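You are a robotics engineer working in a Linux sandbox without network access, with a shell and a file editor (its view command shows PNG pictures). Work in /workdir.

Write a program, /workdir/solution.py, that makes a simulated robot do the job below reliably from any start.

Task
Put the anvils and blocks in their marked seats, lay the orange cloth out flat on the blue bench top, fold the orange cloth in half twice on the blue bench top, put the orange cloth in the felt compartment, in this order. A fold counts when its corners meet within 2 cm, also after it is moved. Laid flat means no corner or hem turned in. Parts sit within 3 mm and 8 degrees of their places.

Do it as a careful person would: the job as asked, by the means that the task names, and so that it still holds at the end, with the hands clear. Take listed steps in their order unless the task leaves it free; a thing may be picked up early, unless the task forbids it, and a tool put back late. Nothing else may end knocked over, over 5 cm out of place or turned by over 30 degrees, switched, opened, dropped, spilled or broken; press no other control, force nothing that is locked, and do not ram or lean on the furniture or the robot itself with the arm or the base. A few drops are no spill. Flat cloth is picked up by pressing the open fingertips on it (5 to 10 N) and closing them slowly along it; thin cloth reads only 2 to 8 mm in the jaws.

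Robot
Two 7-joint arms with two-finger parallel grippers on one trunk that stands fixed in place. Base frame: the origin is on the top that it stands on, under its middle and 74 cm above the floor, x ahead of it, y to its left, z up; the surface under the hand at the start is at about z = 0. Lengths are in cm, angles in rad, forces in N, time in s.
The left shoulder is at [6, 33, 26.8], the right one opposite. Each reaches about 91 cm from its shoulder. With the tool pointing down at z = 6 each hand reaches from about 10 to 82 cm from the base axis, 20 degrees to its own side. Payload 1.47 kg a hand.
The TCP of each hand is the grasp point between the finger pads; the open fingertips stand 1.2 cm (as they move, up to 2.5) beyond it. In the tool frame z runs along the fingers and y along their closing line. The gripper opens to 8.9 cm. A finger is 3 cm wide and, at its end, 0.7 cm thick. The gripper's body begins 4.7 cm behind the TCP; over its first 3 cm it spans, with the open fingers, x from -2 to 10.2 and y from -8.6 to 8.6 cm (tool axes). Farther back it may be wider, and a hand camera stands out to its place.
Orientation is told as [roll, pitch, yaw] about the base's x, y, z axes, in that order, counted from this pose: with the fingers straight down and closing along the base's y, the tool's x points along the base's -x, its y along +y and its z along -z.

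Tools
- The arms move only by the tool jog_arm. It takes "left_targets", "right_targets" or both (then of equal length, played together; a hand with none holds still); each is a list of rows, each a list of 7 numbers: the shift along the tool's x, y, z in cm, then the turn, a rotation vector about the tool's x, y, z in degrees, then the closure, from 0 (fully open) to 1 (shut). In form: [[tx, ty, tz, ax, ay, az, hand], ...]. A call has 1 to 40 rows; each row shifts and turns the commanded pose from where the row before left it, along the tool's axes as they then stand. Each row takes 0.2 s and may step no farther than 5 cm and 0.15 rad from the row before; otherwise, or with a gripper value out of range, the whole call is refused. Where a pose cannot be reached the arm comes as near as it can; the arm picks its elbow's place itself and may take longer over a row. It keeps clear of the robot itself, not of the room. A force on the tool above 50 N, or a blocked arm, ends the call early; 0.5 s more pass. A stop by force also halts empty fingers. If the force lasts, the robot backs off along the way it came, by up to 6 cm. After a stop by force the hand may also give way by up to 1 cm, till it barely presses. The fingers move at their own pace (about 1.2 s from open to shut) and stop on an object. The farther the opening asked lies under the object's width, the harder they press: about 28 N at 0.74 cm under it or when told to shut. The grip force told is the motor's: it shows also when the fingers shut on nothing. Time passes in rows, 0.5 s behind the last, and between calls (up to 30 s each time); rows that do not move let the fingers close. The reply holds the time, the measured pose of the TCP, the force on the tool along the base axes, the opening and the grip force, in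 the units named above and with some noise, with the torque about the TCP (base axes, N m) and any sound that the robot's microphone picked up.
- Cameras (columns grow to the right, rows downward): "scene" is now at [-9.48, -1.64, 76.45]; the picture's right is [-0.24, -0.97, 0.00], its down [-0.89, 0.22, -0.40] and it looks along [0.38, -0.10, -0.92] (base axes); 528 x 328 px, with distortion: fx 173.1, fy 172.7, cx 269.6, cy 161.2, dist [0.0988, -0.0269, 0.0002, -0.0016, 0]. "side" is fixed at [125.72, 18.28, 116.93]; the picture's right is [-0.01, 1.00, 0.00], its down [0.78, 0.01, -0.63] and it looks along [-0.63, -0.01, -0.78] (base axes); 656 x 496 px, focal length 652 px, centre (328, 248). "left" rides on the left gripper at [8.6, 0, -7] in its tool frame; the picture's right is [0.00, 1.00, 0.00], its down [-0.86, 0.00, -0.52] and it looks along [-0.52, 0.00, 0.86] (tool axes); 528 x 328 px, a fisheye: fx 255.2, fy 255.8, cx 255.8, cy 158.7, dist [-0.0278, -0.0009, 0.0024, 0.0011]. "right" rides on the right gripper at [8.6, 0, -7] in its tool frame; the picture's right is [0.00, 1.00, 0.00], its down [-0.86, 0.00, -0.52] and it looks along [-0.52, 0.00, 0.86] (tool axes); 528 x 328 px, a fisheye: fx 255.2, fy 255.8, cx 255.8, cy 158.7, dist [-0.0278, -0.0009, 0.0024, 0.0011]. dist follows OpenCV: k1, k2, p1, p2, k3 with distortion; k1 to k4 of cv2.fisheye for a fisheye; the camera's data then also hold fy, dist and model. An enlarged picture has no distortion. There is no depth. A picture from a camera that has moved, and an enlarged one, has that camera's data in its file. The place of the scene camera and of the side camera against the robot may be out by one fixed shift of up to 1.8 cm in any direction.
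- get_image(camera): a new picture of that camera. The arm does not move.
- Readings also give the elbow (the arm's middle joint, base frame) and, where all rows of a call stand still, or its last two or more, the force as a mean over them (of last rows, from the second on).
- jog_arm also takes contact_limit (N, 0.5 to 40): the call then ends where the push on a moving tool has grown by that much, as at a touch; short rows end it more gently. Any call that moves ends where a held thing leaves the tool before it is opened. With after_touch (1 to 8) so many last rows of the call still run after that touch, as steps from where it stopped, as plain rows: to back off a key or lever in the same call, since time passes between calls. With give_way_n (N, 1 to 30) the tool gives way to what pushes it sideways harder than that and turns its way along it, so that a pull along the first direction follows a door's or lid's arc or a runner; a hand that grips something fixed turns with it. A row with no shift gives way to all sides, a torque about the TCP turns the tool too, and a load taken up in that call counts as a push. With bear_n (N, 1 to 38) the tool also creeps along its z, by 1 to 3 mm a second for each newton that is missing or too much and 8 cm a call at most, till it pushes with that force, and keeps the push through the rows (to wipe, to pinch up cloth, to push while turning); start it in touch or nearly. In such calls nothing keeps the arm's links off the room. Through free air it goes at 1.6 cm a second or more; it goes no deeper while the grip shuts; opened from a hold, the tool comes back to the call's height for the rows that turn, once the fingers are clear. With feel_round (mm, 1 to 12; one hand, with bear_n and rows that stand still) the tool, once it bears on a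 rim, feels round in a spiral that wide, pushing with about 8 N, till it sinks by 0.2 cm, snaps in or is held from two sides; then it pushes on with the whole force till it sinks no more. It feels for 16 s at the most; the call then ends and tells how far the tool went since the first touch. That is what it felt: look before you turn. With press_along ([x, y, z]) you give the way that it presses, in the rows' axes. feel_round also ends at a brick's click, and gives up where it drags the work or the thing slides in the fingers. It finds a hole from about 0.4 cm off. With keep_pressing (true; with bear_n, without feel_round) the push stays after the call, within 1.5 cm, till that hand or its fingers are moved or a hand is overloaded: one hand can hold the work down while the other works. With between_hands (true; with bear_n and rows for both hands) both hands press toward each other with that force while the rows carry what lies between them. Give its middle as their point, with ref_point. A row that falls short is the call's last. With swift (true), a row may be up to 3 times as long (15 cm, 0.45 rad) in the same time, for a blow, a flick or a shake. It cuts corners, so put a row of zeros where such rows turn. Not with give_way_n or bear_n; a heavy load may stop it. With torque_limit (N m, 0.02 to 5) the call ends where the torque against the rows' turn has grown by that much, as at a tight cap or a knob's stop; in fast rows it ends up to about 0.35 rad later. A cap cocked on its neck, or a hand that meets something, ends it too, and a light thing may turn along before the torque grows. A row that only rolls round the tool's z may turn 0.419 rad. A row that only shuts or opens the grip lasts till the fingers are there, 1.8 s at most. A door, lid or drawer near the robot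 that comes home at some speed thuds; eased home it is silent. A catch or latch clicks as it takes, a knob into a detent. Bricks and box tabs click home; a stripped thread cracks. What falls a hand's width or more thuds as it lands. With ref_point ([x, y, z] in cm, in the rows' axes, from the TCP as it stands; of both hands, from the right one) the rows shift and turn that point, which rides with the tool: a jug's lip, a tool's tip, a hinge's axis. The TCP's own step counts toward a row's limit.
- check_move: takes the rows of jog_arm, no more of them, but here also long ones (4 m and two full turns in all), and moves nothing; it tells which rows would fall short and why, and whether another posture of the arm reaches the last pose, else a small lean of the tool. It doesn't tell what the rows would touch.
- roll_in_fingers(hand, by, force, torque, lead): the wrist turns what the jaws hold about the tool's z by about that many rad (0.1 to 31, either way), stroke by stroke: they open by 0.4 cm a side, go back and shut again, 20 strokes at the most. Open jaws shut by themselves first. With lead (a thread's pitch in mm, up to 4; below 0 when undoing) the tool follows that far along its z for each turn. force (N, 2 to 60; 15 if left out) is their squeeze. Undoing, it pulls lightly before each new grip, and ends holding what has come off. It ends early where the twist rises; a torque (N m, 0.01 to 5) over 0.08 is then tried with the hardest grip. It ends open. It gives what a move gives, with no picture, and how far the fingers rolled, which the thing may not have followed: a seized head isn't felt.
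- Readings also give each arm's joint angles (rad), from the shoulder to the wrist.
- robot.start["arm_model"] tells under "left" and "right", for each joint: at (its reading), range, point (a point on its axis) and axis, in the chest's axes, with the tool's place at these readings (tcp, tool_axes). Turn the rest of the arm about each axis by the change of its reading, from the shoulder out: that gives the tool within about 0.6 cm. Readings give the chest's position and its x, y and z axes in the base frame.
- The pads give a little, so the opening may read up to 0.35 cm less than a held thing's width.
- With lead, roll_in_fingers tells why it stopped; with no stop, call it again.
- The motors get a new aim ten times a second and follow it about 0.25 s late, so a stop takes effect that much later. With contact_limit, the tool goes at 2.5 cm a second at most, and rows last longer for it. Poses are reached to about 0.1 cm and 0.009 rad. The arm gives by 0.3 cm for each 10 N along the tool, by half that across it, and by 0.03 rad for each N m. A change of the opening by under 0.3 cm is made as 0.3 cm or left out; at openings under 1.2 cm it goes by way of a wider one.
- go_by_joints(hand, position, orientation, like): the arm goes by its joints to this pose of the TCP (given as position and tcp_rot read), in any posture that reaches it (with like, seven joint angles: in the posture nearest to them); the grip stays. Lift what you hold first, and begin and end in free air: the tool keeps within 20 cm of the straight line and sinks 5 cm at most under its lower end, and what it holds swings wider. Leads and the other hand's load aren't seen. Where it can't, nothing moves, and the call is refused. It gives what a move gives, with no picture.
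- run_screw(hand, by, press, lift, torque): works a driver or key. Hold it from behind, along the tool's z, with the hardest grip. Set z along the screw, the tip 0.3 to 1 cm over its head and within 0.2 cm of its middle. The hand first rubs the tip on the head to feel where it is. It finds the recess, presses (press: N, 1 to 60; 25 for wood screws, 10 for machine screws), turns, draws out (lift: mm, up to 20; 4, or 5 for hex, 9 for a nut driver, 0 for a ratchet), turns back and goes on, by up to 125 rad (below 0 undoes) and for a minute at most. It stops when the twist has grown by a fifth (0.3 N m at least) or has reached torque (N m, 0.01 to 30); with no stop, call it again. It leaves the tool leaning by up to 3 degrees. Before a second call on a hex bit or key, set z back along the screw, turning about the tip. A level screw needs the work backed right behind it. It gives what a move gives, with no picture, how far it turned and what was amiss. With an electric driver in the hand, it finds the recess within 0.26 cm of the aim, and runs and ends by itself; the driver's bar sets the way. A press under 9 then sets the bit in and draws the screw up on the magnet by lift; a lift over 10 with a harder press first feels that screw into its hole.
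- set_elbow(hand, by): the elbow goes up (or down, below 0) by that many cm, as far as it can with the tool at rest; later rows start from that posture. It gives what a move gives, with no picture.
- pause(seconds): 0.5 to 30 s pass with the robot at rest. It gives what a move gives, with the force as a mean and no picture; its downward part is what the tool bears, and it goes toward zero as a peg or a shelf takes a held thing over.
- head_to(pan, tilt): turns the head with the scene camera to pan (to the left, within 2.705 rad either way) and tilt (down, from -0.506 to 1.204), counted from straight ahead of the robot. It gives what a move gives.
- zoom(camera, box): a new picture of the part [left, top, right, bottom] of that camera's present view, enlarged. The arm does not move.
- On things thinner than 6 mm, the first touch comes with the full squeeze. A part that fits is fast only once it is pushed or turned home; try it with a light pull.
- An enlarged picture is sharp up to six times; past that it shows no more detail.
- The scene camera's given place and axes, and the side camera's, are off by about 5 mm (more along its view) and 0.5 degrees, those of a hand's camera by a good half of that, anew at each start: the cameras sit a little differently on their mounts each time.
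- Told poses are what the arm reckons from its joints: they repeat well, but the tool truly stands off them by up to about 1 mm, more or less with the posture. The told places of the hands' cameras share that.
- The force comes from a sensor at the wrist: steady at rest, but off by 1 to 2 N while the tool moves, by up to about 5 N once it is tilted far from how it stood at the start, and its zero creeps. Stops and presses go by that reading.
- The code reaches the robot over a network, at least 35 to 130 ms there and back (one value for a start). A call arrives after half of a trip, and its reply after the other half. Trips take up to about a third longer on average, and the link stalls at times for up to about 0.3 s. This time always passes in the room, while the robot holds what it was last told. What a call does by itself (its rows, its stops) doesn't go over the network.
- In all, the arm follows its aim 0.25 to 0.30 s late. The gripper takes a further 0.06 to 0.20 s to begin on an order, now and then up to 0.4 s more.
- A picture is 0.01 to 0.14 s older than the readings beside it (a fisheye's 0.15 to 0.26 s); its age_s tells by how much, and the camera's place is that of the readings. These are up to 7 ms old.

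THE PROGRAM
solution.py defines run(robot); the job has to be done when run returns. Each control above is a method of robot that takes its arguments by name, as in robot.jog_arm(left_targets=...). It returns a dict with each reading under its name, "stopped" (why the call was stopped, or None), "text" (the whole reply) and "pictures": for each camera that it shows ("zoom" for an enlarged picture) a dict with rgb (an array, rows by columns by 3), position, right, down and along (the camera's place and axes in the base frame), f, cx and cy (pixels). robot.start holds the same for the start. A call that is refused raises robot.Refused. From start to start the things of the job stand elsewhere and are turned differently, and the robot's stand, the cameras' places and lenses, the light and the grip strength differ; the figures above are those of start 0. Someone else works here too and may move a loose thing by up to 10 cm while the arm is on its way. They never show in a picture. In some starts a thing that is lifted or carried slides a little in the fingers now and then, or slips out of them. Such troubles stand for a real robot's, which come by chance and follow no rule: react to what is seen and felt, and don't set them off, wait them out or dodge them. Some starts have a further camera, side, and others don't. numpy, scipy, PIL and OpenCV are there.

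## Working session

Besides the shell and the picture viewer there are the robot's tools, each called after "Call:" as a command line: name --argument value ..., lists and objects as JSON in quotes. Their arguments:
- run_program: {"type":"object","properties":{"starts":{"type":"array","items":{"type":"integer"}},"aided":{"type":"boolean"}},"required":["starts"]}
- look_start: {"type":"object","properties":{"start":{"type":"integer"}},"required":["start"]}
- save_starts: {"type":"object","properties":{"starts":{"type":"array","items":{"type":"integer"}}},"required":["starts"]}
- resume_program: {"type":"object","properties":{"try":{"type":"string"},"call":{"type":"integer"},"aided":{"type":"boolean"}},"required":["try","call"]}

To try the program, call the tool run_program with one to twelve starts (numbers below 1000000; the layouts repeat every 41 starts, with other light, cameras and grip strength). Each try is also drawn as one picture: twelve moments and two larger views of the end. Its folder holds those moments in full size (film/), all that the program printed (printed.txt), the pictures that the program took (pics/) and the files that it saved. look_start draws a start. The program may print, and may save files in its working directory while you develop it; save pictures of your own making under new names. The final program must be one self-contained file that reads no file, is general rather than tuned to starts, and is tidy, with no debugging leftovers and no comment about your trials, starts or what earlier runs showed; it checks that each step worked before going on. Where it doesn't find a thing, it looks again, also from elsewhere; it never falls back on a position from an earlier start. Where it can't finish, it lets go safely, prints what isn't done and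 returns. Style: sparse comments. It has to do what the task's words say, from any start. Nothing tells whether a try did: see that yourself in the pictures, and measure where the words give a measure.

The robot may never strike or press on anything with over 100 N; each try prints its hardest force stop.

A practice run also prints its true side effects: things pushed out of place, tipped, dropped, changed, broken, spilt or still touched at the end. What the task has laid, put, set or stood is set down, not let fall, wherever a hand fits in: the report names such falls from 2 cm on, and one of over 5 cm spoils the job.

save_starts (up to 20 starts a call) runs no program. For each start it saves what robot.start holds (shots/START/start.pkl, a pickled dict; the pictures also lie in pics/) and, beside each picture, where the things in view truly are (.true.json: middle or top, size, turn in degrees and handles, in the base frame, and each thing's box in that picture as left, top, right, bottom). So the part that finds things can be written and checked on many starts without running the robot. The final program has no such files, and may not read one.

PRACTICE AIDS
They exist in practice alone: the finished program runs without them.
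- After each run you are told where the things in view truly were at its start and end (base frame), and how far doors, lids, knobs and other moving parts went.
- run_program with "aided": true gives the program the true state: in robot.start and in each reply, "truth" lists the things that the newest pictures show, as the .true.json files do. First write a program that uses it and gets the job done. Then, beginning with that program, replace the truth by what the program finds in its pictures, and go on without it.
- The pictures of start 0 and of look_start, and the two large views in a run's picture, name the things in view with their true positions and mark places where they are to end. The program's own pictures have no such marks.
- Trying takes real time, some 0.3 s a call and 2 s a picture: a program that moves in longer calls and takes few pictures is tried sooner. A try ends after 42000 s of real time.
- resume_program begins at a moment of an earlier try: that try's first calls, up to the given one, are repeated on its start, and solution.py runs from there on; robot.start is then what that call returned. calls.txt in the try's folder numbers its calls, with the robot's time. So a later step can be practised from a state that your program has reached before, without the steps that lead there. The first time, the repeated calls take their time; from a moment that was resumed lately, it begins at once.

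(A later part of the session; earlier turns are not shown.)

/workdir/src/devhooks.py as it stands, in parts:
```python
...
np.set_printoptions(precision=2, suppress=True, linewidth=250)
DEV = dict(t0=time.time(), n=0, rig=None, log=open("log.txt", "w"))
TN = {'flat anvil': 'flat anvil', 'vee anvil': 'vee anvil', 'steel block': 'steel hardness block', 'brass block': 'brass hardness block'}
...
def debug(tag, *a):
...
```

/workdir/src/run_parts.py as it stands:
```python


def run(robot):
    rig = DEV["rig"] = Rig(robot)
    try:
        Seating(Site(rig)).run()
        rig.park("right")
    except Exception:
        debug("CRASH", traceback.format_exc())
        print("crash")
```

Call:
run_program --starts '[0,1,2,3,4,7,9,11,12,13,15,22]' --aided true

```text
start 0: the program ran to its end; ended at 1038 s after 392 calls; force stops 0; side effects: none; picture: runs/007_start0/film.png
truly, at the start (base frame, cm): flat anvil middle [53.8, -2.5, 2.0], turned 141.0 degrees; vee anvil middle [38.0, -16.8, 3.5], turned 45.0 degrees; steel hardness block middle [34.9, -23.0, 2.1], turned -33.0 degrees; brass hardness block middle [41.8, -11.5, 2.1], turned -35.0 degrees; orange cloth middle [56.6, 29.1, 2.4], its own corners [[48.1, 29.9, 1.1], [57.9, 37.5, 0.1], [52.5, 35.5, 2.9], [57.1, 18.5, 0.1]], 20% lying open; blue bench top top [31.8, 15.6, 0.0], turned 45.0 degrees; felt compartment top [25.6, 0.5, 1.8], turned 45.0 degrees; anvil case middle [27.6, -1.5, 2.7], turned 45.0 degrees; anvil case work board middle [30.1, -3.9, 1.7], turned 45.0 degrees
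truly, at the end (base frame, cm): flat anvil middle [28.1, -14.3, 4.0], turned 160.0 degrees; vee anvil middle [31.8, -10.5, 4.3], turned 45.0 degrees; steel hardness block middle [35.4, -6.5, 4.4], turned 46.0 degrees; brass hardness block middle [40.7, -2.9, 5.1], turned 45.0 degrees; orange cloth middle [56.6, 29.1, 2.4], its own corners [[48.1, 29.9, 1.1], [57.9, 37.5, 0.1], [52.5, 35.5, 2.9], [57.1, 18.5, 0.1]], 20% lying open; blue bench top top [31.8, 15.6, 0.0], turned 45.0 degrees; felt compartment top [24.2, 0.6, 1.8], turned 46.0 degrees; anvil case middle [26.2, -1.4, 2.7], turned 46.0 degrees; anvil case work board middle [28.7, -3.8, 1.7], turned 46.0 degrees
the flat anvil did not stay in the fingers
the brass block did not go into its seat

start 1: the program ran to its end; ended at 455 s after 185 calls; force stops 0; side effects: none; picture: runs/007_start1/film.png
truly, at the start (base frame, cm): flat anvil middle [51.9, -5.8, 1.8], turned 123.0 degrees; vee anvil middle [38.0, -16.8, 3.5], turned 45.0 degrees; steel hardness block middle [33.4, -21.4, 2.1], turned 45.0 degrees; brass hardness block middle [42.6, -12.2, 2.1], turned 45.0 degrees; orange cloth middle [65.5, 20.8, 2.2], its own corners [[56.7, 23.3, 2.4], [66.4, 29.0, 0.1], [60.2, 26.6, 2.8], [64.7, 12.2, 0.1]], 22% lying open; blue bench top top [31.8, 15.6, 0.0], turned 45.0 degrees; felt compartment top [25.6, 0.5, 1.8], turned 45.0 degrees; anvil case middle [27.6, -1.5, 2.7], turned 45.0 degrees; anvil case work board middle [30.1, -3.9, 1.7], turned 45.0 degrees
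truly, at the end (base frame, cm): flat anvil middle [29.4, -14.4, 4.0], turned 120.0 degrees; vee anvil middle [33.3, -10.6, 4.3], turned 45.0 degrees; steel hardness block middle [36.9, -6.6, 4.4], turned 45.0 degrees; brass hardness block middle [40.6, -2.9, 4.4], turned 45.0 degrees; orange cloth middle [65.5, 20.8, 2.2], its own corners [[56.7, 23.3, 2.4], [66.4, 29.0, 0.1], [60.2, 26.6, 2.8], [64.7, 12.2, 0.1]], 22% lying open; blue bench top top [31.8, 15.6, 0.0], turned 45.0 degrees; felt compartment top [25.7, 0.6, 1.8], turned 45.0 degrees; anvil case middle [27.7, -1.4, 2.7], turned 45.0 degrees; anvil case work board middle [30.1, -3.9, 1.7], turned 45.0 degrees

start 2: the program ran to its end; ended at 3005 s after 932 calls; force stops 1, the hardest at 55 N; side effects: none; picture: runs/007_start2/film.png
truly, at the start (base frame, cm): flat anvil middle [49.2, -8.4, 1.8], turned -87.0 degrees; vee anvil middle [30.9, -23.8, 3.5], turned 45.0 degrees; steel hardness block middle [28.4, -30.8, 2.1], turned -127.0 degrees; brass hardness block middle [41.1, -19.8, 1.8], turned -82.0 degrees; orange cloth middle [58.9, 12.7, 2.1], its own corners [[51.1, 11.6, 1.5], [59.9, 20.9, 0.1], [53.7, 17.1, 3.9], [57.7, 2.0, 0.1]], 23% lying open; blue bench top top [24.7, 8.5, 0.0], turned 45.0 degrees; felt compartment top [18.6, -6.5, 1.8], turned 45.0 degrees; anvil case middle [20.6, -8.6, 2.7], turned 45.0 degrees; anvil case work board middle [23.0, -11.0, 1.7], turned 45.0 degrees
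truly, at the end (base frame, cm): flat anvil middle [21.6, -22.6, 4.0], turned 121.0 degrees; vee anvil middle [29.7, -13.7, 8.1], turned 48.0 degrees; steel hardness block middle [29.9, -13.8, 5.1], turned -135.0 degrees; brass hardness block middle [33.8, -9.9, 5.1], turned 45.0 degrees; orange cloth middle [58.9, 12.7, 2.1], its own corners [[51.1, 11.6, 1.5], [59.9, 20.9, 0.1], [53.7, 17.1, 3.9], [57.7, 2.0, 0.1]], 23% lying open; blue bench top top [24.7, 8.5, 0.0], turned 45.0 degrees; felt compartment top [18.2, -7.5, 1.8], turned 44.0 degrees; anvil case middle [20.1, -9.6, 2.7], turned 44.0 degrees; anvil case work board middle [22.6, -12.0, 1.7], turned 44.0 degrees
there is no free way to grip the flat anvil
the fingers did not get round the flat anvil
the vee anvil did not go into its seat
the vee anvil did not stay in the fingers
the steel block did not go into its seat
there is no free way to grip the steel block
the steel block did not go into its seat
the brass block is not properly in the fingers
the fingers did not get round the brass block
the vee anvil did not go into its seat
the vee anvil did not go into its seat
the steel block did not stay in the fingers
the vee anvil did not go into its seat
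the vee anvil did not go into its seat
the fingers did not get round the brass block
crash

start 3: the program ran to its end; ended at 2935 s after 854 calls; force stops 0; side effects: none; picture: runs/007_start3/film.png
truly, at the start (base frame, cm): flat anvil middle [47.2, -7.6, 3.2], turned 45.0 degrees; vee anvil middle [39.2, -14.1, 3.4], turned 114.0 degrees; steel hardness block middle [32.4, -26.0, 1.8], turned -83.0 degrees; brass hardness block middle [46.1, -15.9, 1.5], turned 129.0 degrees; orange cloth middle [57.9, 18.9, 2.3], its own corners [[50.8, 20.7, 1.8], [59.0, 27.8, 0.1], [56.1, 25.2, 0.2], [58.7, 9.3, 0.1]], 22% lying open; blue bench top top [31.8, 15.6, 0.0], turned 45.0 degrees; felt compartment top [25.6, 0.5, 1.8], turned 45.0 degrees; anvil case middle [27.6, -1.5, 2.7], turned 45.0 degrees; anvil case work board middle [30.0, -3.9, 1.7], turned 45.0 degrees
truly, at the end (base frame, cm): flat anvil middle [28.8, -15.1, 4.0], turned 44.0 degrees; vee anvil middle [20.8, 4.4, 3.9], turned 58.0 degrees; steel hardness block middle [36.4, -7.5, 4.4], turned 44.0 degrees; brass hardness block middle [40.7, -2.7, 5.1], turned 45.0 degrees; orange cloth middle [57.9, 18.9, 2.3], its own corners [[50.8, 20.7, 1.8], [59.0, 27.8, 0.1], [56.1, 25.2, 0.2], [58.7, 9.3, 0.1]], 22% lying open; blue bench top top [31.8, 15.6, 0.0], turned 45.0 degrees; felt compartment top [25.5, 0.0, 1.8], turned 43.0 degrees; anvil case middle [27.5, -2.0, 2.7], turned 43.0 degrees; anvil case work board middle [29.8, -4.6, 1.7], turned 43.0 degrees
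the steel block did not go into its seat
the steel block did not go into its seat
the vee anvil did not go into its seat
the vee anvil did not go into its seat
there is no free way to grip the vee anvil
the steel block did not go into its seat
the brass block did not stay in the fingers
there is no free way to grip the vee anvil
there is no free way to grip the vee anvil
there is no free way to grip the vee anvil
the steel block did not go into its seat
the steel block did not stay in the fingers
crash

start 4: the program ran to its end; ended at 4524 s after 1216 calls; force stops 0; side effects: none; picture: runs/007_start4/film.png
truly, at the start (base frame, cm): flat anvil middle [50.9, -7.6, 3.0], turned -77.0 degrees; vee anvil middle [44.5, -19.8, 1.6], turned -113.0 degrees; steel hardness block middle [33.4, -21.4, 2.1], turned 45.0 degrees; brass hardness block middle [42.6, -12.2, 2.1], turned 45.0 degrees; orange cloth middle [56.9, 26.0, 2.1], its own corners [[48.4, 23.3, 2.2], [57.3, 35.3, 0.1], [56.0, 30.0, 5.5], [56.2, 16.0, 0.1]], 27% lying open; blue bench top top [31.8, 15.6, 0.0], turned 45.0 degrees; felt compartment top [25.6, 0.5, 1.8], turned 45.0 degrees; anvil case middle [27.6, -1.5, 2.7], turned 45.0 degrees; anvil case work board middle [30.1, -3.9, 1.7], turned 45.0 degrees
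truly, at the end (base frame, cm): flat anvil middle [28.8, -13.0, 4.0], turned -128.0 degrees; vee anvil middle [21.2, 5.0, 3.9], turned -133.0 degrees; steel hardness block middle [25.7, 0.6, 4.5], turned 45.0 degrees; brass hardness block middle [26.3, 0.9, 2.7], turned 46.0 degrees; orange cloth middle [56.9, 26.0, 2.1], its own corners [[48.4, 23.3, 2.2], [57.3, 35.3, 0.1], [56.0, 30.0, 5.5], [56.2, 16.0, 0.1]], 27% lying open; blue bench top top [31.8, 15.6, 0.0], turned 45.0 degrees; felt compartment top [25.0, 2.1, 1.8], turned 45.0 degrees; anvil case middle [27.1, 0.1, 2.7], turned 45.0 degrees; anvil case work board middle [29.4, -2.4, 1.7], turned 45.0 degrees
the flat anvil did not stay in the fingers
the vee anvil did not go into its seat
the steel block did not go into its seat
the steel block did not go into its seat
the brass block did not go into its seat
the brass block did not go into its seat
the brass block did not go into its seat
the vee anvil did not go into its seat
the vee anvil did not go into its seat
the vee anvil did not go into its seat
the steel block did not go into its seat
the steel block did not go into its seat
the steel block did not go into its seat
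the brass block was not found
the brass block was not found
the brass block was not found
there is no free way to grip the vee anvil
there is no free way to grip the vee anvil
there is no free way to grip the vee anvil
the steel block did not go into its seat
the steel block did not go into its seat
the steel block did not go into its seat
the brass block was not found
the brass block was not found
the brass block was not found
crash

start 7: the program ran to its end; ended at 214 s after 97 calls; force stops 0; side effects: none; picture: runs/007_start7/film.png
truly, at the start (base frame, cm): flat anvil middle [51.6, -9.6, 1.8], turned 12.0 degrees; vee anvil middle [39.2, -20.1, 3.4], turned -50.0 degrees; steel hardness block middle [33.4, -21.4, 2.1], turned 45.0 degrees; brass hardness block middle [44.7, -12.7, 2.1], turned -130.0 degrees; orange cloth middle [65.9, 21.5, 2.2], its own corners [[58.5, 21.8, 0.7], [69.7, 29.6, 2.3], [66.0, 25.4, 5.8], [64.1, 7.4, 0.1]], 26% lying open; blue bench top top [31.8, 15.6, 0.0], turned 45.0 degrees; felt compartment top [25.6, 0.5, 1.8], turned 45.0 degrees; anvil case middle [27.6, -1.5, 2.7], turned 45.0 degrees; anvil case work board middle [30.0, -3.9, 1.7], turned 45.0 degrees
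truly, at the end (base frame, cm): flat anvil middle [29.3, -14.6, 4.0], turned 9.0 degrees; vee anvil middle [33.2, -10.7, 4.3], turned 45.0 degrees; steel hardness block middle [36.8, -6.7, 4.4], turned 45.0 degrees; brass hardness block middle [40.4, -3.0, 4.4], turned 45.0 degrees; orange cloth middle [65.9, 21.5, 2.2], its own corners [[58.5, 21.8, 0.7], [69.7, 29.6, 2.3], [66.0, 25.4, 5.8], [64.1, 7.4, 0.1]], 26% lying open; blue bench top top [31.8, 15.6, 0.0], turned 45.0 degrees; felt compartment top [25.6, 0.5, 1.8], turned 45.0 degrees; anvil case middle [27.6, -1.5, 2.7], turned 45.0 degrees; anvil case work board middle [30.0, -3.9, 1.7], turned 45.0 degrees

start 9: the program ran to its end; ended at 263 s after 123 calls; force stops 0; side effects: none; picture: runs/007_start9/film.png
truly, at the start (base frame, cm): flat anvil middle [47.2, -7.6, 3.2], turned 45.0 degrees; vee anvil middle [42.9, -19.4, 1.6], turned -46.0 degrees; steel hardness block middle [33.2, -25.2, 2.1], turned -26.0 degrees; brass hardness block middle [42.6, -12.2, 2.1], turned 45.0 degrees; orange cloth middle [55.4, 29.2, 2.2], its own corners [[46.9, 30.1, 2.0], [58.6, 36.9, 0.1], [52.4, 35.7, 3.9], [54.2, 19.8, 0.1]], 22% lying open; blue bench top top [31.8, 15.6, 0.0], turned 45.0 degrees; felt compartment top [25.6, 0.5, 1.8], turned 45.0 degrees; anvil case middle [27.6, -1.5, 2.7], turned 45.0 degrees; anvil case work board middle [30.1, -3.9, 1.7], turned 45.0 degrees
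truly, at the end (base frame, cm): flat anvil middle [29.3, -14.5, 4.0], turned 45.0 degrees; vee anvil middle [33.2, -10.7, 4.3], turned -135.0 degrees; steel hardness block middle [36.9, -6.7, 4.4], turned 45.0 degrees; brass hardness block middle [40.5, -3.0, 4.4], turned 45.0 degrees; orange cloth middle [55.4, 29.2, 2.2], its own corners [[46.9, 30.1, 2.0], [58.6, 36.9, 0.1], [52.4, 35.7, 3.9], [54.2, 19.8, 0.1]], 22% lying open; blue bench top top [31.8, 15.6, 0.0], turned 45.0 degrees; felt compartment top [25.7, 0.5, 1.8], turned 45.0 degrees; anvil case middle [27.7, -1.5, 2.7], turned 45.0 degrees; anvil case work board middle [30.1, -3.9, 1.7], turned 45.0 degrees
the steel block did not stay in the fingers
the steel block did not stay in the fingers

start 11: the program ran to its end; ended at 277 s after 123 calls; force stops 0; side effects: none; picture: runs/007_start11/film.png
truly, at the start (base frame, cm): flat anvil middle [47.2, -7.6, 3.2], turned 45.0 degrees; vee anvil middle [25.0, -19.0, 2.1], turned 46.0 degrees; steel hardness block middle [34.1, -26.8, 1.6], turned -56.0 degrees; brass hardness block middle [42.6, -12.2, 2.1], turned 45.0 degrees; orange cloth middle [55.3, 19.8, 2.1], its own corners [[47.7, 21.7, 3.1], [60.5, 26.1, 0.1], [53.1, 27.3, 4.0], [47.5, 13.1, 0.1]], 21% lying open; blue bench top top [31.8, 15.6, 0.0], turned 45.0 degrees; felt compartment top [25.6, 0.5, 1.8], turned 45.0 degrees; anvil case middle [27.6, -1.5, 2.7], turned 45.0 degrees; anvil case work board middle [30.1, -3.9, 1.7], turned 45.0 degrees
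truly, at the end (base frame, cm): flat anvil middle [29.3, -14.5, 4.0], turned 45.0 degrees; vee anvil middle [33.2, -10.7, 4.3], turned 45.0 degrees; steel hardness block middle [36.8, -6.8, 4.4], turned 45.0 degrees; brass hardness block middle [40.4, -3.1, 4.4], turned 45.0 degrees; orange cloth middle [55.3, 19.8, 2.1], its own corners [[47.7, 21.7, 3.1], [60.5, 26.1, 0.1], [53.1, 27.3, 4.0], [47.5, 13.1, 0.1]], 21% lying open; blue bench top top [31.8, 15.6, 0.0], turned 45.0 degrees; felt compartment top [25.7, 0.5, 1.8], turned 45.0 degrees; anvil case middle [27.7, -1.5, 2.7], turned 45.0 degrees; anvil case work board middle [30.1, -3.9, 1.7], turned 45.0 degrees
the steel block is not properly in the fingers
the brass block did not stay in the fingers

start 12: the program ran to its end; ended at 219 s after 110 calls; force stops 0; side effects: none; picture: runs/007_start12/film.png
truly, at the start (base frame, cm): flat anvil middle [28.5, -27.4, 3.0], turned -52.0 degrees; vee anvil middle [34.4, -20.3, 3.5], turned 45.0 degrees; steel hardness block middle [21.4, -23.5, 1.5], turned 54.0 degrees; brass hardness block middle [39.0, -15.7, 2.1], turned 45.0 degrees; orange cloth middle [53.1, 18.0, 2.2], its own corners [[44.2, 19.4, 1.6], [53.3, 24.5, 2.2], [49.7, 24.7, 4.2], [51.7, 8.6, 0.1]], 23% lying open; blue bench top top [28.3, 12.0, 0.0], turned 45.0 degrees; felt compartment top [22.1, -3.0, 1.8], turned 45.0 degrees; anvil case middle [24.1, -5.0, 2.7], turned 45.0 degrees; anvil case work board middle [26.5, -7.4, 1.7], turned 45.0 degrees
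truly, at the end (base frame, cm): flat anvil middle [25.7, -18.1, 4.0], turned -53.0 degrees; vee anvil middle [29.6, -14.2, 4.3], turned 44.0 degrees; steel hardness block middle [33.2, -10.2, 4.4], turned 45.0 degrees; brass hardness block middle [36.9, -6.6, 4.4], turned 45.0 degrees; orange cloth middle [53.1, 18.0, 2.2], its own corners [[44.2, 19.4, 1.6], [53.3, 24.5, 2.2], [49.7, 24.7, 4.2], [51.7, 8.6, 0.1]], 23% lying open; blue bench top top [28.3, 12.0, 0.0], turned 45.0 degrees; felt compartment top [22.1, -3.0, 1.8], turned 45.0 degrees; anvil case middle [24.1, -5.0, 2.7], turned 45.0 degrees; anvil case work board middle [26.5, -7.4, 1.7], turned 45.0 degrees
the steel block did not stay in the fingers

start 13: the program ran to its end; ended at 202 s after 96 calls; force stops 0; side effects: none; picture: runs/007_start13/film.png
truly, at the start (base frame, cm): flat anvil middle [52.7, -8.3, 1.8], turned -35.0 degrees; vee anvil middle [37.6, -21.6, 3.3], turned -105.0 degrees; steel hardness block middle [30.8, -25.4, 1.6], turned -67.0 degrees; brass hardness block middle [44.5, -13.4, 2.1], turned 139.0 degrees; orange cloth middle [53.4, 25.9, 2.2], its own corners [[46.0, 26.8, 1.1], [56.4, 34.9, 1.1], [52.7, 29.6, 6.4], [51.9, 15.5, 0.1]], 24% lying open; blue bench top top [31.8, 15.6, 0.0], turned 45.0 degrees; felt compartment top [25.6, 0.5, 1.8], turned 45.0 degrees; anvil case middle [27.6, -1.5, 2.7], turned 45.0 degrees; anvil case work board middle [30.1, -3.9, 1.7], turned 45.0 degrees
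truly, at the end (base frame, cm): flat anvil middle [29.3, -14.5, 4.0], turned -34.0 degrees; vee anvil middle [33.1, -10.7, 4.3], turned -134.0 degrees; steel hardness block middle [36.7, -6.6, 4.4], turned 45.0 degrees; brass hardness block middle [40.5, -3.0, 4.4], turned 45.0 degrees; orange cloth middle [53.4, 25.9, 2.2], its own corners [[46.0, 26.8, 1.1], [56.4, 34.9, 1.1], [52.7, 29.6, 6.4], [51.9, 15.5, 0.1]], 24% lying open; blue bench top top [31.8, 15.6, 0.0], turned 45.0 degrees; felt compartment top [25.6, 0.5, 1.8], turned 45.0 degrees; anvil case middle [27.6, -1.5, 2.7], turned 45.0 degrees; anvil case work board middle [30.1, -3.9, 1.7], turned 45.0 degrees

start 15: the program ran to its end; ended at 192 s after 95 calls; force stops 0; side effects: none; picture: runs/007_start15/film.png
truly, at the start (base frame, cm): flat anvil middle [52.3, -5.3, 1.7], turned 73.0 degrees; vee anvil middle [38.0, -16.8, 3.5], turned 45.0 degrees; steel hardness block middle [33.4, -21.4, 2.1], turned 45.0 degrees; brass hardness block middle [42.6, -12.2, 2.1], turned 45.0 degrees; orange cloth middle [59.6, 21.2, 2.2], its own corners [[52.2, 24.0, 2.6], [60.4, 29.0, 2.2], [57.9, 27.4, 4.0], [54.1, 12.5, 0.1]], 19% lying open; blue bench top top [31.8, 15.6, 0.0], turned 45.0 degrees; felt compartment top [25.6, 0.5, 1.8], turned 45.0 degrees; anvil case middle [27.6, -1.5, 2.7], turned 45.0 degrees; anvil case work board middle [30.1, -3.9, 1.7], turned 45.0 degrees
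truly, at the end (base frame, cm): flat anvil middle [29.3, -14.5, 4.0], turned 103.0 degrees; vee anvil middle [33.1, -10.7, 4.3], turned 45.0 degrees; steel hardness block middle [36.8, -6.7, 4.4], turned 45.0 degrees; brass hardness block middle [40.4, -3.1, 4.4], turned 45.0 degrees; orange cloth middle [59.6, 21.2, 2.2], its own corners [[52.2, 24.0, 2.6], [60.4, 29.0, 2.2], [57.9, 27.4, 4.0], [54.1, 12.5, 0.1]], 19% lying open; blue bench top top [31.8, 15.6, 0.0], turned 45.0 degrees; felt compartment top [25.6, 0.5, 1.8], turned 45.0 degrees; anvil case middle [27.6, -1.5, 2.7], turned 45.0 degrees; anvil case work board middle [30.1, -3.9, 1.7], turned 45.0 degrees

start 22: the program ran to its end; ended at 296 s after 142 calls; force stops 0; side effects: none; picture: runs/007_start22/film.png
truly, at the start (base frame, cm): flat anvil middle [45.7, -16.2, 1.6], turned 62.0 degrees; vee anvil middle [30.9, -23.8, 3.5], turned 45.0 degrees; steel hardness block middle [26.2, -29.5, 2.1], turned 12.0 degrees; brass hardness block middle [38.8, -20.4, 2.1], turned 39.0 degrees; orange cloth middle [51.7, 15.5, 2.2], its own corners [[44.2, 17.2, 0.4], [56.2, 23.8, 1.3], [50.1, 22.5, 4.5], [49.0, 7.4, 0.1]], 23% lying open; blue bench top top [24.7, 8.5, 0.0], turned 45.0 degrees; felt compartment top [18.6, -6.5, 1.8], turned 45.0 degrees; anvil case middle [20.6, -8.6, 2.7], turned 45.0 degrees; anvil case work board middle [23.0, -11.0, 1.7], turned 45.0 degrees
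truly, at the end (base frame, cm): flat anvil middle [22.3, -21.6, 4.0], turned -13.0 degrees; vee anvil middle [26.1, -17.8, 4.3], turned 45.0 degrees; steel hardness block middle [29.8, -13.7, 4.4], turned 45.0 degrees; brass hardness block middle [33.5, -10.1, 4.4], turned 45.0 degrees; orange cloth middle [51.7, 15.5, 2.2], its own corners [[44.2, 17.2, 0.4], [56.2, 23.8, 1.3], [50.1, 22.5, 4.5], [49.0, 7.4, 0.1]], 23% lying open; blue bench top top [24.7, 8.5, 0.0], turned 45.0 degrees; felt compartment top [18.6, -6.5, 1.8], turned 45.0 degrees; anvil case middle [20.6, -8.6, 2.7], turned 45.0 degrees; anvil case work board middle [23.0, -11.0, 1.7], turned 45.0 degrees
the brass block did not stay in the fingers
the brass block did not stay in the fingers
the brass block is not properly in the fingers
```

```bash
cd /workdir; head -62 runs/007_start4/log.txt | tail -52 | cut -c1-230
```

```text
[39 154] jog: {'right': ([ 37.14, -16.69,  28.09])} None 
[39 159] calibrated: right [ 0.13 -0.04  0.09] [-0.03 -0.01 -0.08] [27.74 -1.4   0.  ] 44.60 0.74
[39 200] candidate: [ 12.24 -20.95   3.4 ] [0.97 0.   0.  ] {'fla': 0.78}
[39 206] candidate: [  3.16 -17.61   2.2 ] [0.   0.   0.97] {'bra': 0.81}
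[39 212] candidate: [-10.13 -17.99   2.2 ] [0.97 0.   0.  ] {'ste': 0.8}
[39 221] candidate: [ -0.74 -25.     2.2 ] [0.48 0.41 0.  ] {'vee': 0.73}
[39 221] found: #1 ('fla', ([ 12.08, -20.77,   2.94]), 4) ('bra', ([  3.01, -18.11,   2.02]), 0) ('ste', ([-10. , -18.1,   2. ]), 0) ('vee', ([ -1.01, -24.9 ,   1.53]), 70)
[39 221] seat error: flat anvil [ 20.08 -10.37  -1.01] [4.46 0.  ]
[39 264] check: every row is in reach
[39 264] plan: flat anvil right -1.31 -1.31 2.00 25981 [4.46 0.  ] 4.00 [ -8.   -10.4    3.95]
[65 286] jog: {'right': ([51.31, -7.32, 11.3 ])} None 
[66 289] jog: {'right': ([51.29, -7.32, 11.34])} None 
[66 290] confirm: #2 flat anvil shift [-0.02  0.08 -0.17] turn [0.04 0.14 0.03] 0.87 seen-true [-0.01 -0.03 -0.15] tilt 4.57 5 yaw -77.00
[68 294] jog: {'right': ([51.2 , -7.32, 10.34])} None 
[70 301] jog: {'right': ([51.15, -7.6 ,  5.78])} None 
[74 311] gripped: flat anvil 3.99 4.00 [-0.2  0.   0.4]
[76 318] jog: {'right': ([49.53, -8.1 , 10.16])} stopped in row 7 (right hand): the held thing left the tool; the commanded pose is now the measured one 
[78 323] jog: {'right': ([49.7 , -7.84, 14.14])} None 
[78 323] TROUBLE: the flat anvil did not stay in the fingers
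[80 329] jog: {'right': ([ 48.62, -13.4 ,  29.8 ])} None 
[85 341] jog: {'right': ([50.84, -4.98, 27.36])} None 
[89 355] jog: {'right': ([ 51.22, -15.85,  27.43])} None 
[93 365] jog: {'right': ([ 44.06, -15.92,  28.11])} None 
[93 377] candidate: [  3.16 -17.61   2.2 ] [0.   0.   0.97] {'bra': 0.79}
[93 379] candidate: [-10.13 -17.99   2.2 ] [0.97 0.   0.  ] {'fla': 0.38, 'ste': 0.8}
[93 381] candidate: [ -0.74 -25.     2.2 ] [0.43 0.48 0.  ] {'vee': 0.71}
[93 382] candidate: [ 13.1  -22.35   2.2 ] [0.79 0.1  0.  ] {'fla': 0.67}
[93 382] found: #3 ('bra', ([  3.04, -18.08,   1.97]), 1) ('ste', ([ -9.99, -18.07,   1.95]), 1) ('vee', ([ -0.98, -24.86,   1.51]), 70) ('fla', ([ 13.11, -21.97,   2.  ]), 92)
[93 382] seat error: flat anvil [ 21.11 -11.57  -1.95] [91.88  0.  ]
[93 418] check: every row is in reach
[93 418] plan: flat anvil right 2.00 1.85 2.00 513 [32.04 60.  ] 4.00 [ -8.   -10.4    3.95]
[113 430] jog: {'right': ([55.45, -7.52,  8.89])} None 
[113 431] confirm: #4 flat anvil shift [0.09 0.05 0.03] turn [-0.04  3.87 -3.09] 0.88 seen-true [ 0.19  0.01 -0.03] tilt 95.75 93 yaw -92.00
[115 435] jog: {'right': ([55.54, -7.58,  7.87])} None 
[117 441] jog: {'right': ([55.5 , -7.71,  3.43])} None 
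[120 450] gripped: flat anvil 3.95 4.00 [-0.5  0.1  0.8]
[127 475] jog: {'right': ([ 28.2 , -13.27,   9.69])} None 
[127 477] seat row: #5 flat anvil shift [-0.04 -0.02  0.02] turn [0. 0. 0.] 0.84
[127 477] in hand: #6 flat anvil shift [ 0.09 -0.03 -0.47] turn [0.06 0.05 0.  ] 0.85 seen-true [ 0.07 -0.1  -0.51] tilt 0.09 2 yaw -121.00
[129 481] jog: {'right': ([ 28.12, -13.36,   9.83])} None 
[131 490] jog: {'right': ([ 28.12, -13.27,   8.87])} stopped in row 7 (right hand): the force on the tool changed by as much as was asked; the commanded pose now lies on the row's line, as far along as the tool got 
[131 490] lowered: [-0.01  0.04  1.49] [-0.9  0.4  0.2] 3.95
[138 529] felt round: .81, 52.61] | right joints allow a turn about the tool's z of: [0.175, -6.109] | the right tool went since the first touch: [0.08, -0.03, -2.02] | chest position: [-0.01, -0.01, 26.81] | chest axes: [[1.0, 0.
[144 543] jog: {'right': ([ 28.17, -13.32,  10.85])} None 
[145 548] seat row: #7 flat anvil shift [-0.16  0.05  0.17] turn [0. 0. 0.] 0.88
[145 548] seated: #8 flat anvil shift [-0.07  0.01 -0.35] turn [ 1.93  1.55 -0.08] 0.90 seen-true [-0.03 -0.01 -0.4 ] tilt 2.47 0 yaw -123.00
[145 548] seat error: flat anvil [ 0.04 -0.09 -0.52] [2.47 0.  ]
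[153 565] jog: {'right': ([ 37.99, -16.63,  29.87])} None 
[157 578] jog: {'right': ([39.97, -8.29, 27.32])} None 
[162 591] jog: {'right': ([ 40.42, -19.26,  27.4 ])} None 
[165 602] jog: {'right': ([ 33.21, -19.26,  28.09])} None 
[165 615] candidate: [ -8.2  -10.34   3.4 ] [0.98 0.   0.  ] {'fla': 0.74}
```

```bash
cd /workdir; grep -v " jog: .*None $" runs/007_start3/log.txt | head -26 | cut -c1-260; tail -1 runs/007_start3/log.txt | cut -c1-600
```

```text
[19 91] calibrated: left [ 0.22  0.09 -0.  ] [-0.08  0.01 -0.08] [27.7  -1.37  0.  ] 45.11 0.83
[40 159] calibrated: right [ 0.07  0.2  -0.32] [-0.29 -0.04 -0.1 ] [27.67 -1.45  0.  ] 44.94 0.72
[40 199] candidate: [  2.56 -23.29   2.2 ] [0.   0.   0.97] {'bra': 0.83}
[40 203] candidate: [  9.62 -17.91   3.4 ] [0.98 0.   0.  ] {'fla': 0.78}
[40 212] candidate: [ -0.84 -17.07   3.4 ] [0.18 0.75 0.  ] {'vee': 0.76}
[40 216] candidate: [-14.98 -19.91   2.2 ] [0.84 0.   0.  ] {'ste': 0.65}
[40 217] found: #1 ('bra', ([  2.84, -23.18,   1.35]), 22) ('fla', ([  9.49, -18.12,   3.04]), 2) ('vee', ([ -0.75, -17.09,   3.41]), 6) ('ste', ([-13.93, -20.66,   1.72]), 18)
[40 217] seat error: flat anvil [17.49 -7.72 -0.91] [2.38 0.  ]
[40 254] check: every row is in reach
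[40 254] plan: flat anvil right -1.33 -1.33 2.00 27717 [0. 0.] 4.00 [ -8.   -10.4    3.95]
[65 275] confirm: #2 flat anvil shift [-0.04  0.01 -0.13] turn [-1.48 -0.16  0.01] 0.89 seen-true [-0.03  0.02 -0.18] tilt 1.49 0 yaw 45.00
[72 295] gripped: flat anvil 3.96 4.00 [-0.6  0.   0. ]
[77 314] seat row: #3 flat anvil shift [-0.11  0.01  0.1 ] turn [0. 0. 0.] 0.81
[77 314] in hand: #4 flat anvil shift [ 0.02  0.08 -0.02] turn [-0.96 -0.25  0.  ] 0.82 seen-true [ 0.04  0.05 -0.08] tilt 1.00 0 yaw 46.00
[81 329] lowered: [-0.    0.08 -0.14] [ 2.3 -1.8  0.5] 3.96
[88 348] seat row: #5 flat anvil shift [-0.1   0.07  0.07] turn [0. 0. 0.] 0.86
[88 348] seated: #6 flat anvil shift [-0.13  0.21  0.17] turn [ 0.11 -0.37 -0.03] 0.82 seen-true [0.02 0.25 0.12] tilt 0.38 0 yaw 46.00
[88 348] seat error: flat anvil [0.08 0.13 0.1 ] [0.38 0.  ]
[88 348] seat error: vee anvil [ 1.85 -6.69 -0.89] [ 6.31 68.75]
[88 351] check: every row is in reach
[88 351] plan: vee anvil right -1.24 -1.24 2.00 5661 [6.31 0.  ] 3.40 [ -2.6 -10.4   4.3]
[92 360] confirm: #7 vee anvil shift [-0.    0.03  0.07] turn [-0.24 -0.84 -0.19] 0.85 seen-true [0.   0.06 0.04] tilt 5.91 6 yaw 114.00
[99 381] gripped: vee anvil 3.36 3.40 [-0.4  0.   0.2]
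[104 399] seat row: #8 vee anvil shift [-0.07  0.02  0.02] turn [0. 0. 0.] 0.86
[104 399] in hand: #9 vee anvil shift [ 0.03  0.04 -0.02] turn [ 0.03 -0.01 -0.59] 0.79 seen-true [ 0.06  0.08 -0.02] tilt 0.43 0 yaw 44.00
[107 410] jog: {'right': ([ 33.06, -10.74,   8.55])} stopped in row 6 (right hand): the force on the tool changed by as much as was asked; the commanded pose now lies on the row's line, as far along as the tool got 
[2934 13613] CRASH: Traceback (most recent call last): |   File "solution.py", line 1239, in run |     Seating(Site(rig)).run() |     ~~~~~~~~~~~~~~~~~~~~~~^^ |   File "solution.py", line 1163, in run |     raise Trouble("not seated: " + ", ".join(n for n in SHAPES if n not in self.seated)) | <run_path>.Trouble: not seated: vee anvil, brass block | 
```

```bash
cd /workdir
python - <<'E'
p='/workdir/src/devhooks.py'; s=open(p).read()
s=s.replace('rig=None,','rig=None, limit=1500,')
s+='''    if time.time() - DEV["t0"] > DEV["limit"]:
        DEV["limit"] = 1e9
        raise OutOfTime()


class OutOfTime(BaseException):
    pass
'''
open(p,'w').write(s)
p='/workdir/src/run_parts.py'; s=open(p).read()
s=s.replace('except Exception:','except (Exception, OutOfTime):')
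open(p,'w').write(s)
E
grep -v " jog: .*None $" runs/007_start3/log.txt | sed -n 26,48p | sed 's/stopped in row.*//; s/felt round.*went since/felt/; s/| chest position.*head pan//' | cut -c1-220; echo; for s in 0 1 2 3 4 7 9 11 12 13 15 22; do echo -n "$s: "; grep -E "lowered" runs/007_start$s/log.txt | head -7 | awk -F'[][]' '{split($4,a," "); printf "%s ", a[3]}'; echo; done
```

```text
[107 410] jog: {'right': ([ 33.06, -10.74,   8.55])} 
[107 410] lowered: [-0.   -0.02  1.7 ] [-0.2  0.2 -1.4] 3.36
[122 499] felt the first touch: [-0.87, -0.28, -0.15] , tilt: [-0.271, 1.21] [-0.82 -0.25 -0.17]
[130 527] seat row: #10 vee anvil shift [-0.2   0.27  0.11] turn [0. 0. 0.] 0.45
[130 527] seated: #11 vee anvil shift [0.17 0.37 0.4 ] turn [ -3.61 -10.24   2.25] 0.54 seen-true [1.04 0.72 0.4 ] tilt 10.85 0 yaw 45.00
[130 527] seat error: vee anvil [ 0.33 -0.19  0.29] [10.85  2.64]
[146 589] candidate: [  2.84 -23.57   2.2 ] [0.   0.   0.96] {'bra': 0.84}
[146 594] candidate: [ -3.39 -10.     3.4 ] [0.2  0.72 0.  ] {'vee': 0.77}
[146 596] candidate: [-15.83 -19.63   2.2 ] [0.81 0.   0.  ] {'ste': 0.68}
[146 596] found: #12 ('fla', ([ -8.  , -10.4 ,   3.95]), 0) ('bra', ([  2.77, -23.53,   0.83]), 1) ('vee', ([-3.47, -9.95,  4.34]), 2) ('ste', ([-15.72, -20.14,   1.59]), 14)
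[146 596] seat error: vee anvil [-0.87  0.45  0.04] [ 2.3  -0.01]
[146 631] check: every row is in reach
[146 631] plan: vee anvil right -1.08 -1.33 2.00 6479 [5.24 7.5 ] 3.40 [ -2.6 -10.4   4.3]
[168 645] confirm: #13 vee anvil shift [ 0.06 -0.05  0.06] turn [ 0.25 -1.53 -0.42] 0.87 seen-true [-0.    0.02  0.1 ] tilt 0.75 0 yaw 45.00
[175 666] gripped: vee anvil 3.36 3.40 [-0.1  0.   0.5]
[178 677] seat row: #14 vee anvil shift [-0.26  0.09 -0.12] turn [0. 0. 0.] 0.48
[178 677] in hand: #15 vee anvil shift [ 0.04 -0.   -0.01] turn [ 0.4  -1.54 -0.11] 0.81 seen-true [ 0.04  0.02 -0.01] tilt 1.61 2 yaw 45.00
[181 687] jog: {'right': ([ 33.28, -10.43,   8.94])} 
[181 687] lowered: [0.05 0.02 2.11] [-0.7 -0.3  0.9] 3.36
[193 736] felt the first touch: [-0.62, -0.35, -2.07] , tilt: [-0.271, 1.21] | 
[199 754] seat row: #16 vee anvil shift [-0.18  0.17  0.04] turn [0. 0. 0.] 0.51
[199 754] seated: #17 vee anvil shift [0.02 0.66 0.59] turn [16.85 -3.   -2.16] 0.51 seen-true [0.89 0.91 0.59] tilt 17.12 0 yaw 48.00
[199 754] seat error: vee anvil [0.49 0.21 0.55] [17.12 -3.42]

0: 1.59 0.01 0.55 1.19 1.1 1.05 1.07 
1: -0.07 -0. 0.53 0.61 0.5 0.64 1.52 
2: -0.02 1.85 2.01 2.07 2.03 2.01 2.02 
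3: -0.14 1.7 2.11 2.39 0.68 0.08 0.72 
4: 1.49 1.61 2.03 2. 1.99 2. 2. 
7: 1.84 0.06 0.04 -0.11 
9: -0.16 -0.06 0.07 0.03 
11: -0.13 -0.01 0.53 0.5 
12: 0.07 -0.01 0.6 0.04 
13: 1.9 1.81 0.06 0.01 
15: 1.62 0.02 0.05 0.02 
22: 0.01 -0.02 0.09 0.05 
```

```bash
cd /workdir; for s in 0 1 2 4 7 11 12 13 15; do echo "== $s"; grep -E "seat row|in hand|lowered|felt round|seated:" runs/007_start$s/log.txt | sed 's/felt round.*went since the first touch:/felt/; s/| chest position.*tilt: \[[^]]*\]//; s/turn \[0. 0. 0.\]//; s/^\[[0-9 ]*\] //' | grep -B3 -m2 "^felt" | tr -s ' ' | cut -c1-170; done
```

```text
== 0
seat row: #5 flat anvil shift [-0.09 0.05 0.12] 0.78
in hand: #6 flat anvil shift [0.01 0.06 0.01] turn [-1.06 -1.85 -0. ] 0.78 seen-true [ 0.07 0.05 -0.03] tilt 1.93 2 yaw 157.00
lowered: [0.03 0.01 1.59] [ 0. -1. 0.] 3.96
felt [-0.1, 0.01, -1.71] | stopped in row 5 (right hand): it sank and bears again, or is held from two sides; the commanded pose is now the measured one [-0.06 -0.02 -0.1
--
seat row: #15 steel block shift [-0.06 0.01 0.07] 0.85
in hand: #16 steel block shift [-0.04 0.03 -0.06] turn [-0.95 0.96 0. ] 0.90 seen-true [-0.03 -0. -0.04] tilt 1.37 0 yaw 45.00
lowered: [-0.06 0.02 0.55] [-0.5 0.3 -1.8] 4.39
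felt [-0.06, -0.07, -0.59] | stopped in row 5 (right hand): it sank and bears again, or is held from two sides; the commanded pose is now the measured one [-0.1 -0.05 -0.
== 1
seat row: #13 steel block shift [-0.1 -0.05 0.04] 0.90
in hand: #14 steel block shift [-0.07 0.03 -0.08] turn [0.88 0.88 0.01] 0.90 seen-true [-0.06 0.09 -0.14] tilt 1.17 0 yaw 45.00
lowered: [-0.03 0.02 0.53] [-1.1 0.6 -1.4] 3.20
felt [-0.27, 0.5, -0.08] [-0.28 0.58 -0.08]
--
seat row: #18 brass block shift [0.09 0.12 0.07] 0.69
in hand: #19 brass block shift [-0.42 0.39 -0.08] turn [ 0.87 0.87 -0. ] 0.89 seen-true [-0.04 0.06 -0.14] tilt 1.34 0 yaw 45.00
lowered: [ 0.01 -0.01 0.61] [-0.1 -0.2 -2.2] 3.20
felt [0.26, 0.03, 0.0] [0.31 0.02 0.63]
== 2
seat row: #7 vee anvil shift [ 0.09 0.15 -0.06] 0.86
in hand: #8 vee anvil shift [ 0.08 0.14 -0.43] turn [-0.39 -0.15 2.94] 0.84 seen-true [ 0.06 -0. -0.02] tilt 0.46 0 yaw 48.00
lowered: [ 0.04 -0.04 1.85] [ 0. 0.1 -1.2] 3.31
felt [-0.12, -1.12, -0.06] [-0.01 -1.13 0.04]
--
seat row: #13 vee anvil shift [-0.28 0.26 -0.84] 0.30
in hand: #14 vee anvil shift [0.06 0.13 0.04] turn [ 0.02 -1.53 0.5 ] 0.81 seen-true [-0.01 0.09 0.07] tilt 1.14 1 yaw 45.00
lowered: [0.13 0.07 2.01] [-0.8 -0.2 0.8] 3.38
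felt [0.0, 0.04, -0.01] [0.04 0.05 2.02]
== 4
seat row: #5 flat anvil shift [-0.04 -0.02 0.02] 0.84
in hand: #6 flat anvil shift [ 0.09 -0.03 -0.47] turn [0.06 0.05 0. ] 0.85 seen-true [ 0.07 -0.1 -0.51] tilt 0.09 2 yaw -121.00
lowered: [-0.01 0.04 1.49] [-0.9 0.4 0.2] 3.95
felt [0.08, -0.03, -2.02] | stopped in row 5 (right hand): it sank and bears again, or is held from two sides; the commanded pose is now the measured one [ 0.11 0.01 -0.5
--
seat row: #11 vee anvil shift [-0.11 -0.01 0.03] 0.87
in hand: #12 vee anvil shift [-0.05 -0. -0.08] turn [ 0.67 1.17 -0.43] 0.91 seen-true [-0.09 -0.01 -0.04] tilt 1.18 0 yaw -135.00
lowered: [-0.01 0.01 1.61] [-0.5 0.3 -1.4] 3.34
felt [0.47, -0.84, -0.09] [ 0.53 -0.85 -0.14]
== 7
seat row: #3 flat anvil shift [ 0.01 -0.07 -0.01] 0.89
in hand: #4 flat anvil shift [ 0.04 -0.1 -0. ] turn [ 0.21 0.12 -0. ] 0.87 seen-true [ 0.07 -0.15 0.01] tilt 0.23 2 yaw 12.00
lowered: [ 0.08 -0.05 1.84] [ 0. 0.1 -1.5] 3.99
felt [-0.09, -0.07, -1.75] | stopped in row 5 (right hand): it sank and bears again, or is held from two sides; the commanded pose is now the measured one [-0.04 -0.12 0.
== 11
seat row: #15 steel block shift [-0.01 0.03 0.07] 0.86
in hand: #16 steel block shift [-0.08 -0.06 -0.14] turn [-0.69 0.69 0. ] 0.89 seen-true [ 0.05 -0.02 -0.06] tilt 0.83 0 yaw 45.00
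lowered: [-0. -0. 0.53] [ 0. 0.2 -2. ] 4.39
felt [-0.08, -0.14, -0.64] | stopped in row 5 (right hand): it sank and bears again, or is held from two sides; the commanded pose is now the measured one [-0.05 -0.09 -0
--
seat row: #22 brass block shift [0.01 0.1 0.14] 0.85
in hand: #23 brass block shift [ 0.11 0.01 -0.11] turn [-1.09 -1.09 -0.01] 0.90 seen-true [ 0.15 -0.02 -0.13] tilt 1.76 1 yaw 45.00
lowered: [0.02 0.05 0.5 ] [-0.3 -0.1 -1.5] 3.20
felt [-0.01, -0.19, -0.61] | stopped in row 5 (right hand): it sank and bears again, or is held from two sides; the commanded pose is now the measured one [ 0.04 -0.12 -0
== 12
seat row: #15 steel block shift [-0.01 0.08 0.06] 0.86
in hand: #16 steel block shift [ 0.05 -0.01 -0.04] turn [-0.79 0.78 -0.01] 0.89 seen-true [-0. -0.07 -0.07] tilt 1.15 0 yaw 46.00
lowered: [ 0.06 -0. 0.6 ] [-0.1 0. -1.5] 4.41
felt [-0.1, -0.06, -0.61] | stopped in row 5 (right hand): it sank and bears again, or is held from two sides; the commanded pose is now the measured one [-0.05 -0.06 -0.
== 13
seat row: #3 flat anvil shift [-0.02 0.06 0.01] 0.92
in hand: #4 flat anvil shift [ 0.06 -0.02 0.07] turn [ 0.59 0.34 -0. ] 0.81 seen-true [ 0.1 -0.1 0.05] tilt 0.80 3 yaw -34.00
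lowered: [ 0.02 -0.02 1.9 ] [ 0.3 0.1 -2. ] 3.99
felt [-0.07, -0.07, -1.85] | stopped in row 5 (right hand): it sank and bears again, or is held from two sides; the commanded pose is now the measured one [-0.01 -0.13 -0
--
seat row: #9 vee anvil shift [-0. 0.04 0.05] 0.91
in hand: #10 vee anvil shift [ 0.07 -0.04 0.08] turn [-0.16 0.58 0.3 ] 0.81 seen-true [ 0.15 -0.07 0.09] tilt 0.69 2 yaw -135.00
lowered: [0.05 0.02 1.81] [ 0.3 0.2 -1.5] 3.36
felt [-0.06, -0.03, -1.84] | stopped in row 5 (right hand): it sank and bears again, or is held from two sides; the commanded pose is now the measured one [ 0.03 -0.06 -0
== 15
seat row: #3 flat anvil shift [-0.06 0.04 0.01] 0.88
in hand: #4 flat anvil shift [-0.06 0.01 -0.22] turn [-4.37 0. 0.02] 0.86 seen-true [-0.11 -0.13 -0.22] tilt 4.53 2 yaw 100.00
lowered: [ 0.05 -0.06 1.62] [ 0.5 -2.2 -0.3] 3.91
felt [-0.07, 0.08, -1.83] | stopped in row 5 (right hand): it sank and bears again, or is held from two sides; the commanded pose is now the measured one [ 0. -0.07 -0.28
```

```bash
cd /workdir; for s in 11 22; do echo "== $s"; grep -B7 -A9 -m1 "not properly" runs/007_start$s/log.txt | grep -v "check:\|candidate" | tr -s ' ' | cut -c1-190; done; echo; echo == 2;  grep -E "check|plan|TROUBLE|refused|confirm|gripped|stopped" runs/007_start2/log.txt | awk '/did not get round/{print; exit} {print}' | tr -s ' '| cut -c1-330 | awk 'NR<=8 || !/check/'; grep -h "left the tool" runs/007_start*/log.txt | cut -c1-90
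```

```text
== 11
[112 442] plan: steel block right -0.32 -0.32 2.00 75 [25.4 7.5] 4.40 [ 2.8 -10.15 4.3 ]
[117 454] jog: {'right': ([ 34.83, -27.83, 9.44])} None 
[117 456] confirm: #12 steel block shift [-0.12 0.02 -0.17] turn [-2.65 -0.97 0.88] 0.91 seen-true [ 0.02 -0.01 -0.17] tilt 30.15 30 yaw -56.00
[119 460] jog: {'right': ([ 34.77, -27.86, 8.44])} None 
[122 467] jog: {'right': ([ 34.98, -27.81, 3.85])} None 
[125 476] gripped: steel block 3.41 4.40 [-0.3 0. 0.3]
[127 483] jog: {'right': ([ 34.94, -27.76, 7.91])} None 
[127 483] TROUBLE: the steel block is not properly in the fingers
[134 503] jog: {'right': ([ 40.35, -22.94, 29.81])} None 
[138 518] jog: {'right': ([ 42.44, -14.47, 27.39])} None 
[143 535] jog: {'right': ([ 42.96, -25.42, 27.36])} None 
[146 546] jog: {'right': ([ 35.79, -25.45, 28.07])} None 
[146 563] found: #13 ('vee', ([ -2.6, -10.4, 4.3]), 0) ('fla', ([ -8. , -10.4 , 3.95]), 0) ('bra', ([ 3.01, -18.1 , 2.04]), 1) ('ste', ([-21.2 , -24.25, 0.84]), 1)
[146 563] seat error: steel block [-24. -14.1 -3.46] [ 1.16 64.6 ]
== 22
[211 774] plan: brass block right -0.81 -1.16 1.20 150 [7.5 7.5] 4.40 [ 8. -10.15 4.3 ]
[229 786] jog: {'right': ([ 37.09, -17.44, 10.22])} None 
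[229 788] confirm: #21 brass block shift [ 0.03 -0.03 -0.11] turn [ 1.18 -1.95 -0.21] 0.92 seen-true [ 0.03 -0.03 -0.11] tilt 2.28 0 yaw 18.00
[230 791] jog: {'right': ([ 37.14, -17.45, 9.17])} None 
[233 799] jog: {'right': ([ 37.12, -17.44, 4.98])} stopped in row 11 (right hand): the force on the tool changed by as much as was asked; the commanded pose now lies on the row's line, as fa
[236 809] gripped: brass block 3.41 4.40 [ 0.7 -0.1 6.6]
[238 815] jog: {'right': ([ 37.09, -17.51, 9.01])} None 
[238 815] TROUBLE: the brass block is not properly in the fingers
[243 826] jog: {'right': ([ 38.11, -21.69, 29.78])} None 
[247 837] jog: {'right': ([ 40.24, -13.29, 27.37])} None 
[251 848] jog: {'right': ([ 40.69, -24.36, 27.4 ])} None 
[255 858] jog: {'right': ([ 33.48, -24.28, 28.08])} None 
[255 876] found: #22 ('fla', ([ -8. , -10.4 , 3.95]), 0) ('vee', ([ -2.6, -10.4, 4.3]), 0) ('ste', ([ 2.8 , -10.15, 4.3 ]), 0) ('bra', ([ 2.48, -16.97, 1.97]), 0)
[255 876] seat error: brass block [-5.52 -6.82 -2.33] [ 0.39 -32.48]
[255 908] plan: brass block right -0.97 -1.15 2.00 150 [0. 0.] 3.20 [ 8. -10.15 4.3 ]

== 2
[40 289] check: every row is in reach
[40 289] plan: flat anvil right 1.42 1.37 2.00 2051 [58.73 30. ] 4.00 [0. 2.8 3.76]
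[67 314] confirm: #2 flat anvil shift [-0. -0.11 -0.68] turn [ 0.57 1. -0.05] 0.88 seen-true [-0.2 -0.05 -0.69] tilt 179.73 180 yaw -87.00
[74 333] gripped: flat anvil 3.99 4.00 [ 1.1 -0.1 1. ]
[84 366] jog: {'right': ([18.39, -5.67, 4.95])} stopped in row 7 (right hand): the force on the tool changed by as much as was asked; the commanded pose now lies on the row's line, as far along as the tool got 
[106 481] check: right hand would fall short: row 4, 5, 6 (row 4: joint 4, 7 at its end (1 is at the shoulder); short by 10.5 cm and 0.0 rad; another posture of the arm reaches the last pose)
[123 488] check: left hand would fall short: row 10, 11 (row 10: the arm would meet the other arm; short by 3.9 cm and 0.0 rad; another posture of the arm reaches the last pose)
[123 490] check: left hand would fall short: row 10, 11 (row 10: the arm would meet the other arm; short by 3.9 cm and 0.0 rad; another posture of the arm reaches the last pose)
[123 563] TROUBLE: there is no free way to grip the flat anvil
[173 698] plan: flat anvil left 2.19 1.96 2.00 2289 [31. 60.] 4.00 [ -8. -10.4 3.95]
[180 717] confirm: #5 flat anvil shift [ 0.06 0.06 -0.09] turn [-0.74 -0.02 0.96] 0.80 seen-true [-0.07 -0.05 -0.09] tilt 90.26 90 yaw 179.00
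[183 725] TROUBLE: the fingers did not get round the flat anvil
[71 301] jog: {'left': ([54.48, -0.96, 10.74])} stopped in row 9 (left hand): the held thi
[205 736] jog: {'right': ([ 42.59, -11.58,  10.  ])} stopped in row 7 (right hand): the he
[123 508] jog: {'left': ([ 21.34, -23.78,  11.58])} stopped in row 7 (left hand): the held
[467 1757] jog: {'right': ([19.35, -8.24, 11.19])} stopped in row 7 (right hand): the held
[1765 8510] jog: {'right': ([18.48, -6.66,  8.07])} stopped in row 6 (right hand): the hel
[147 542] jog: {'right': ([ 38.61, -19.86,   9.51])} stopped in row 7 (right hand): the he
[195 686] jog: {'right': ([ 36.07, -14.43,   9.52])} stopped in row 10 (right hand): the h
[2008 9857] jog: {'right': ([40.55, -3.  , 10.41])} stopped in row 7 (right hand): the hel
[2322 11095] jog: {'right': ([27.5 , -0.4 ,  9.01])} stopped in row 7 (right hand): the he
[76 318] jog: {'right': ([49.53, -8.1 , 10.16])} stopped in row 7 (right hand): the held t
[135 522] jog: {'right': ([ 33.51, -23.2 ,  10.91])} stopped in row 8 (right hand): the he
[183 671] jog: {'right': ([ 34.91, -16.61,  11.02])} stopped in row 12 (right hand): the h
```

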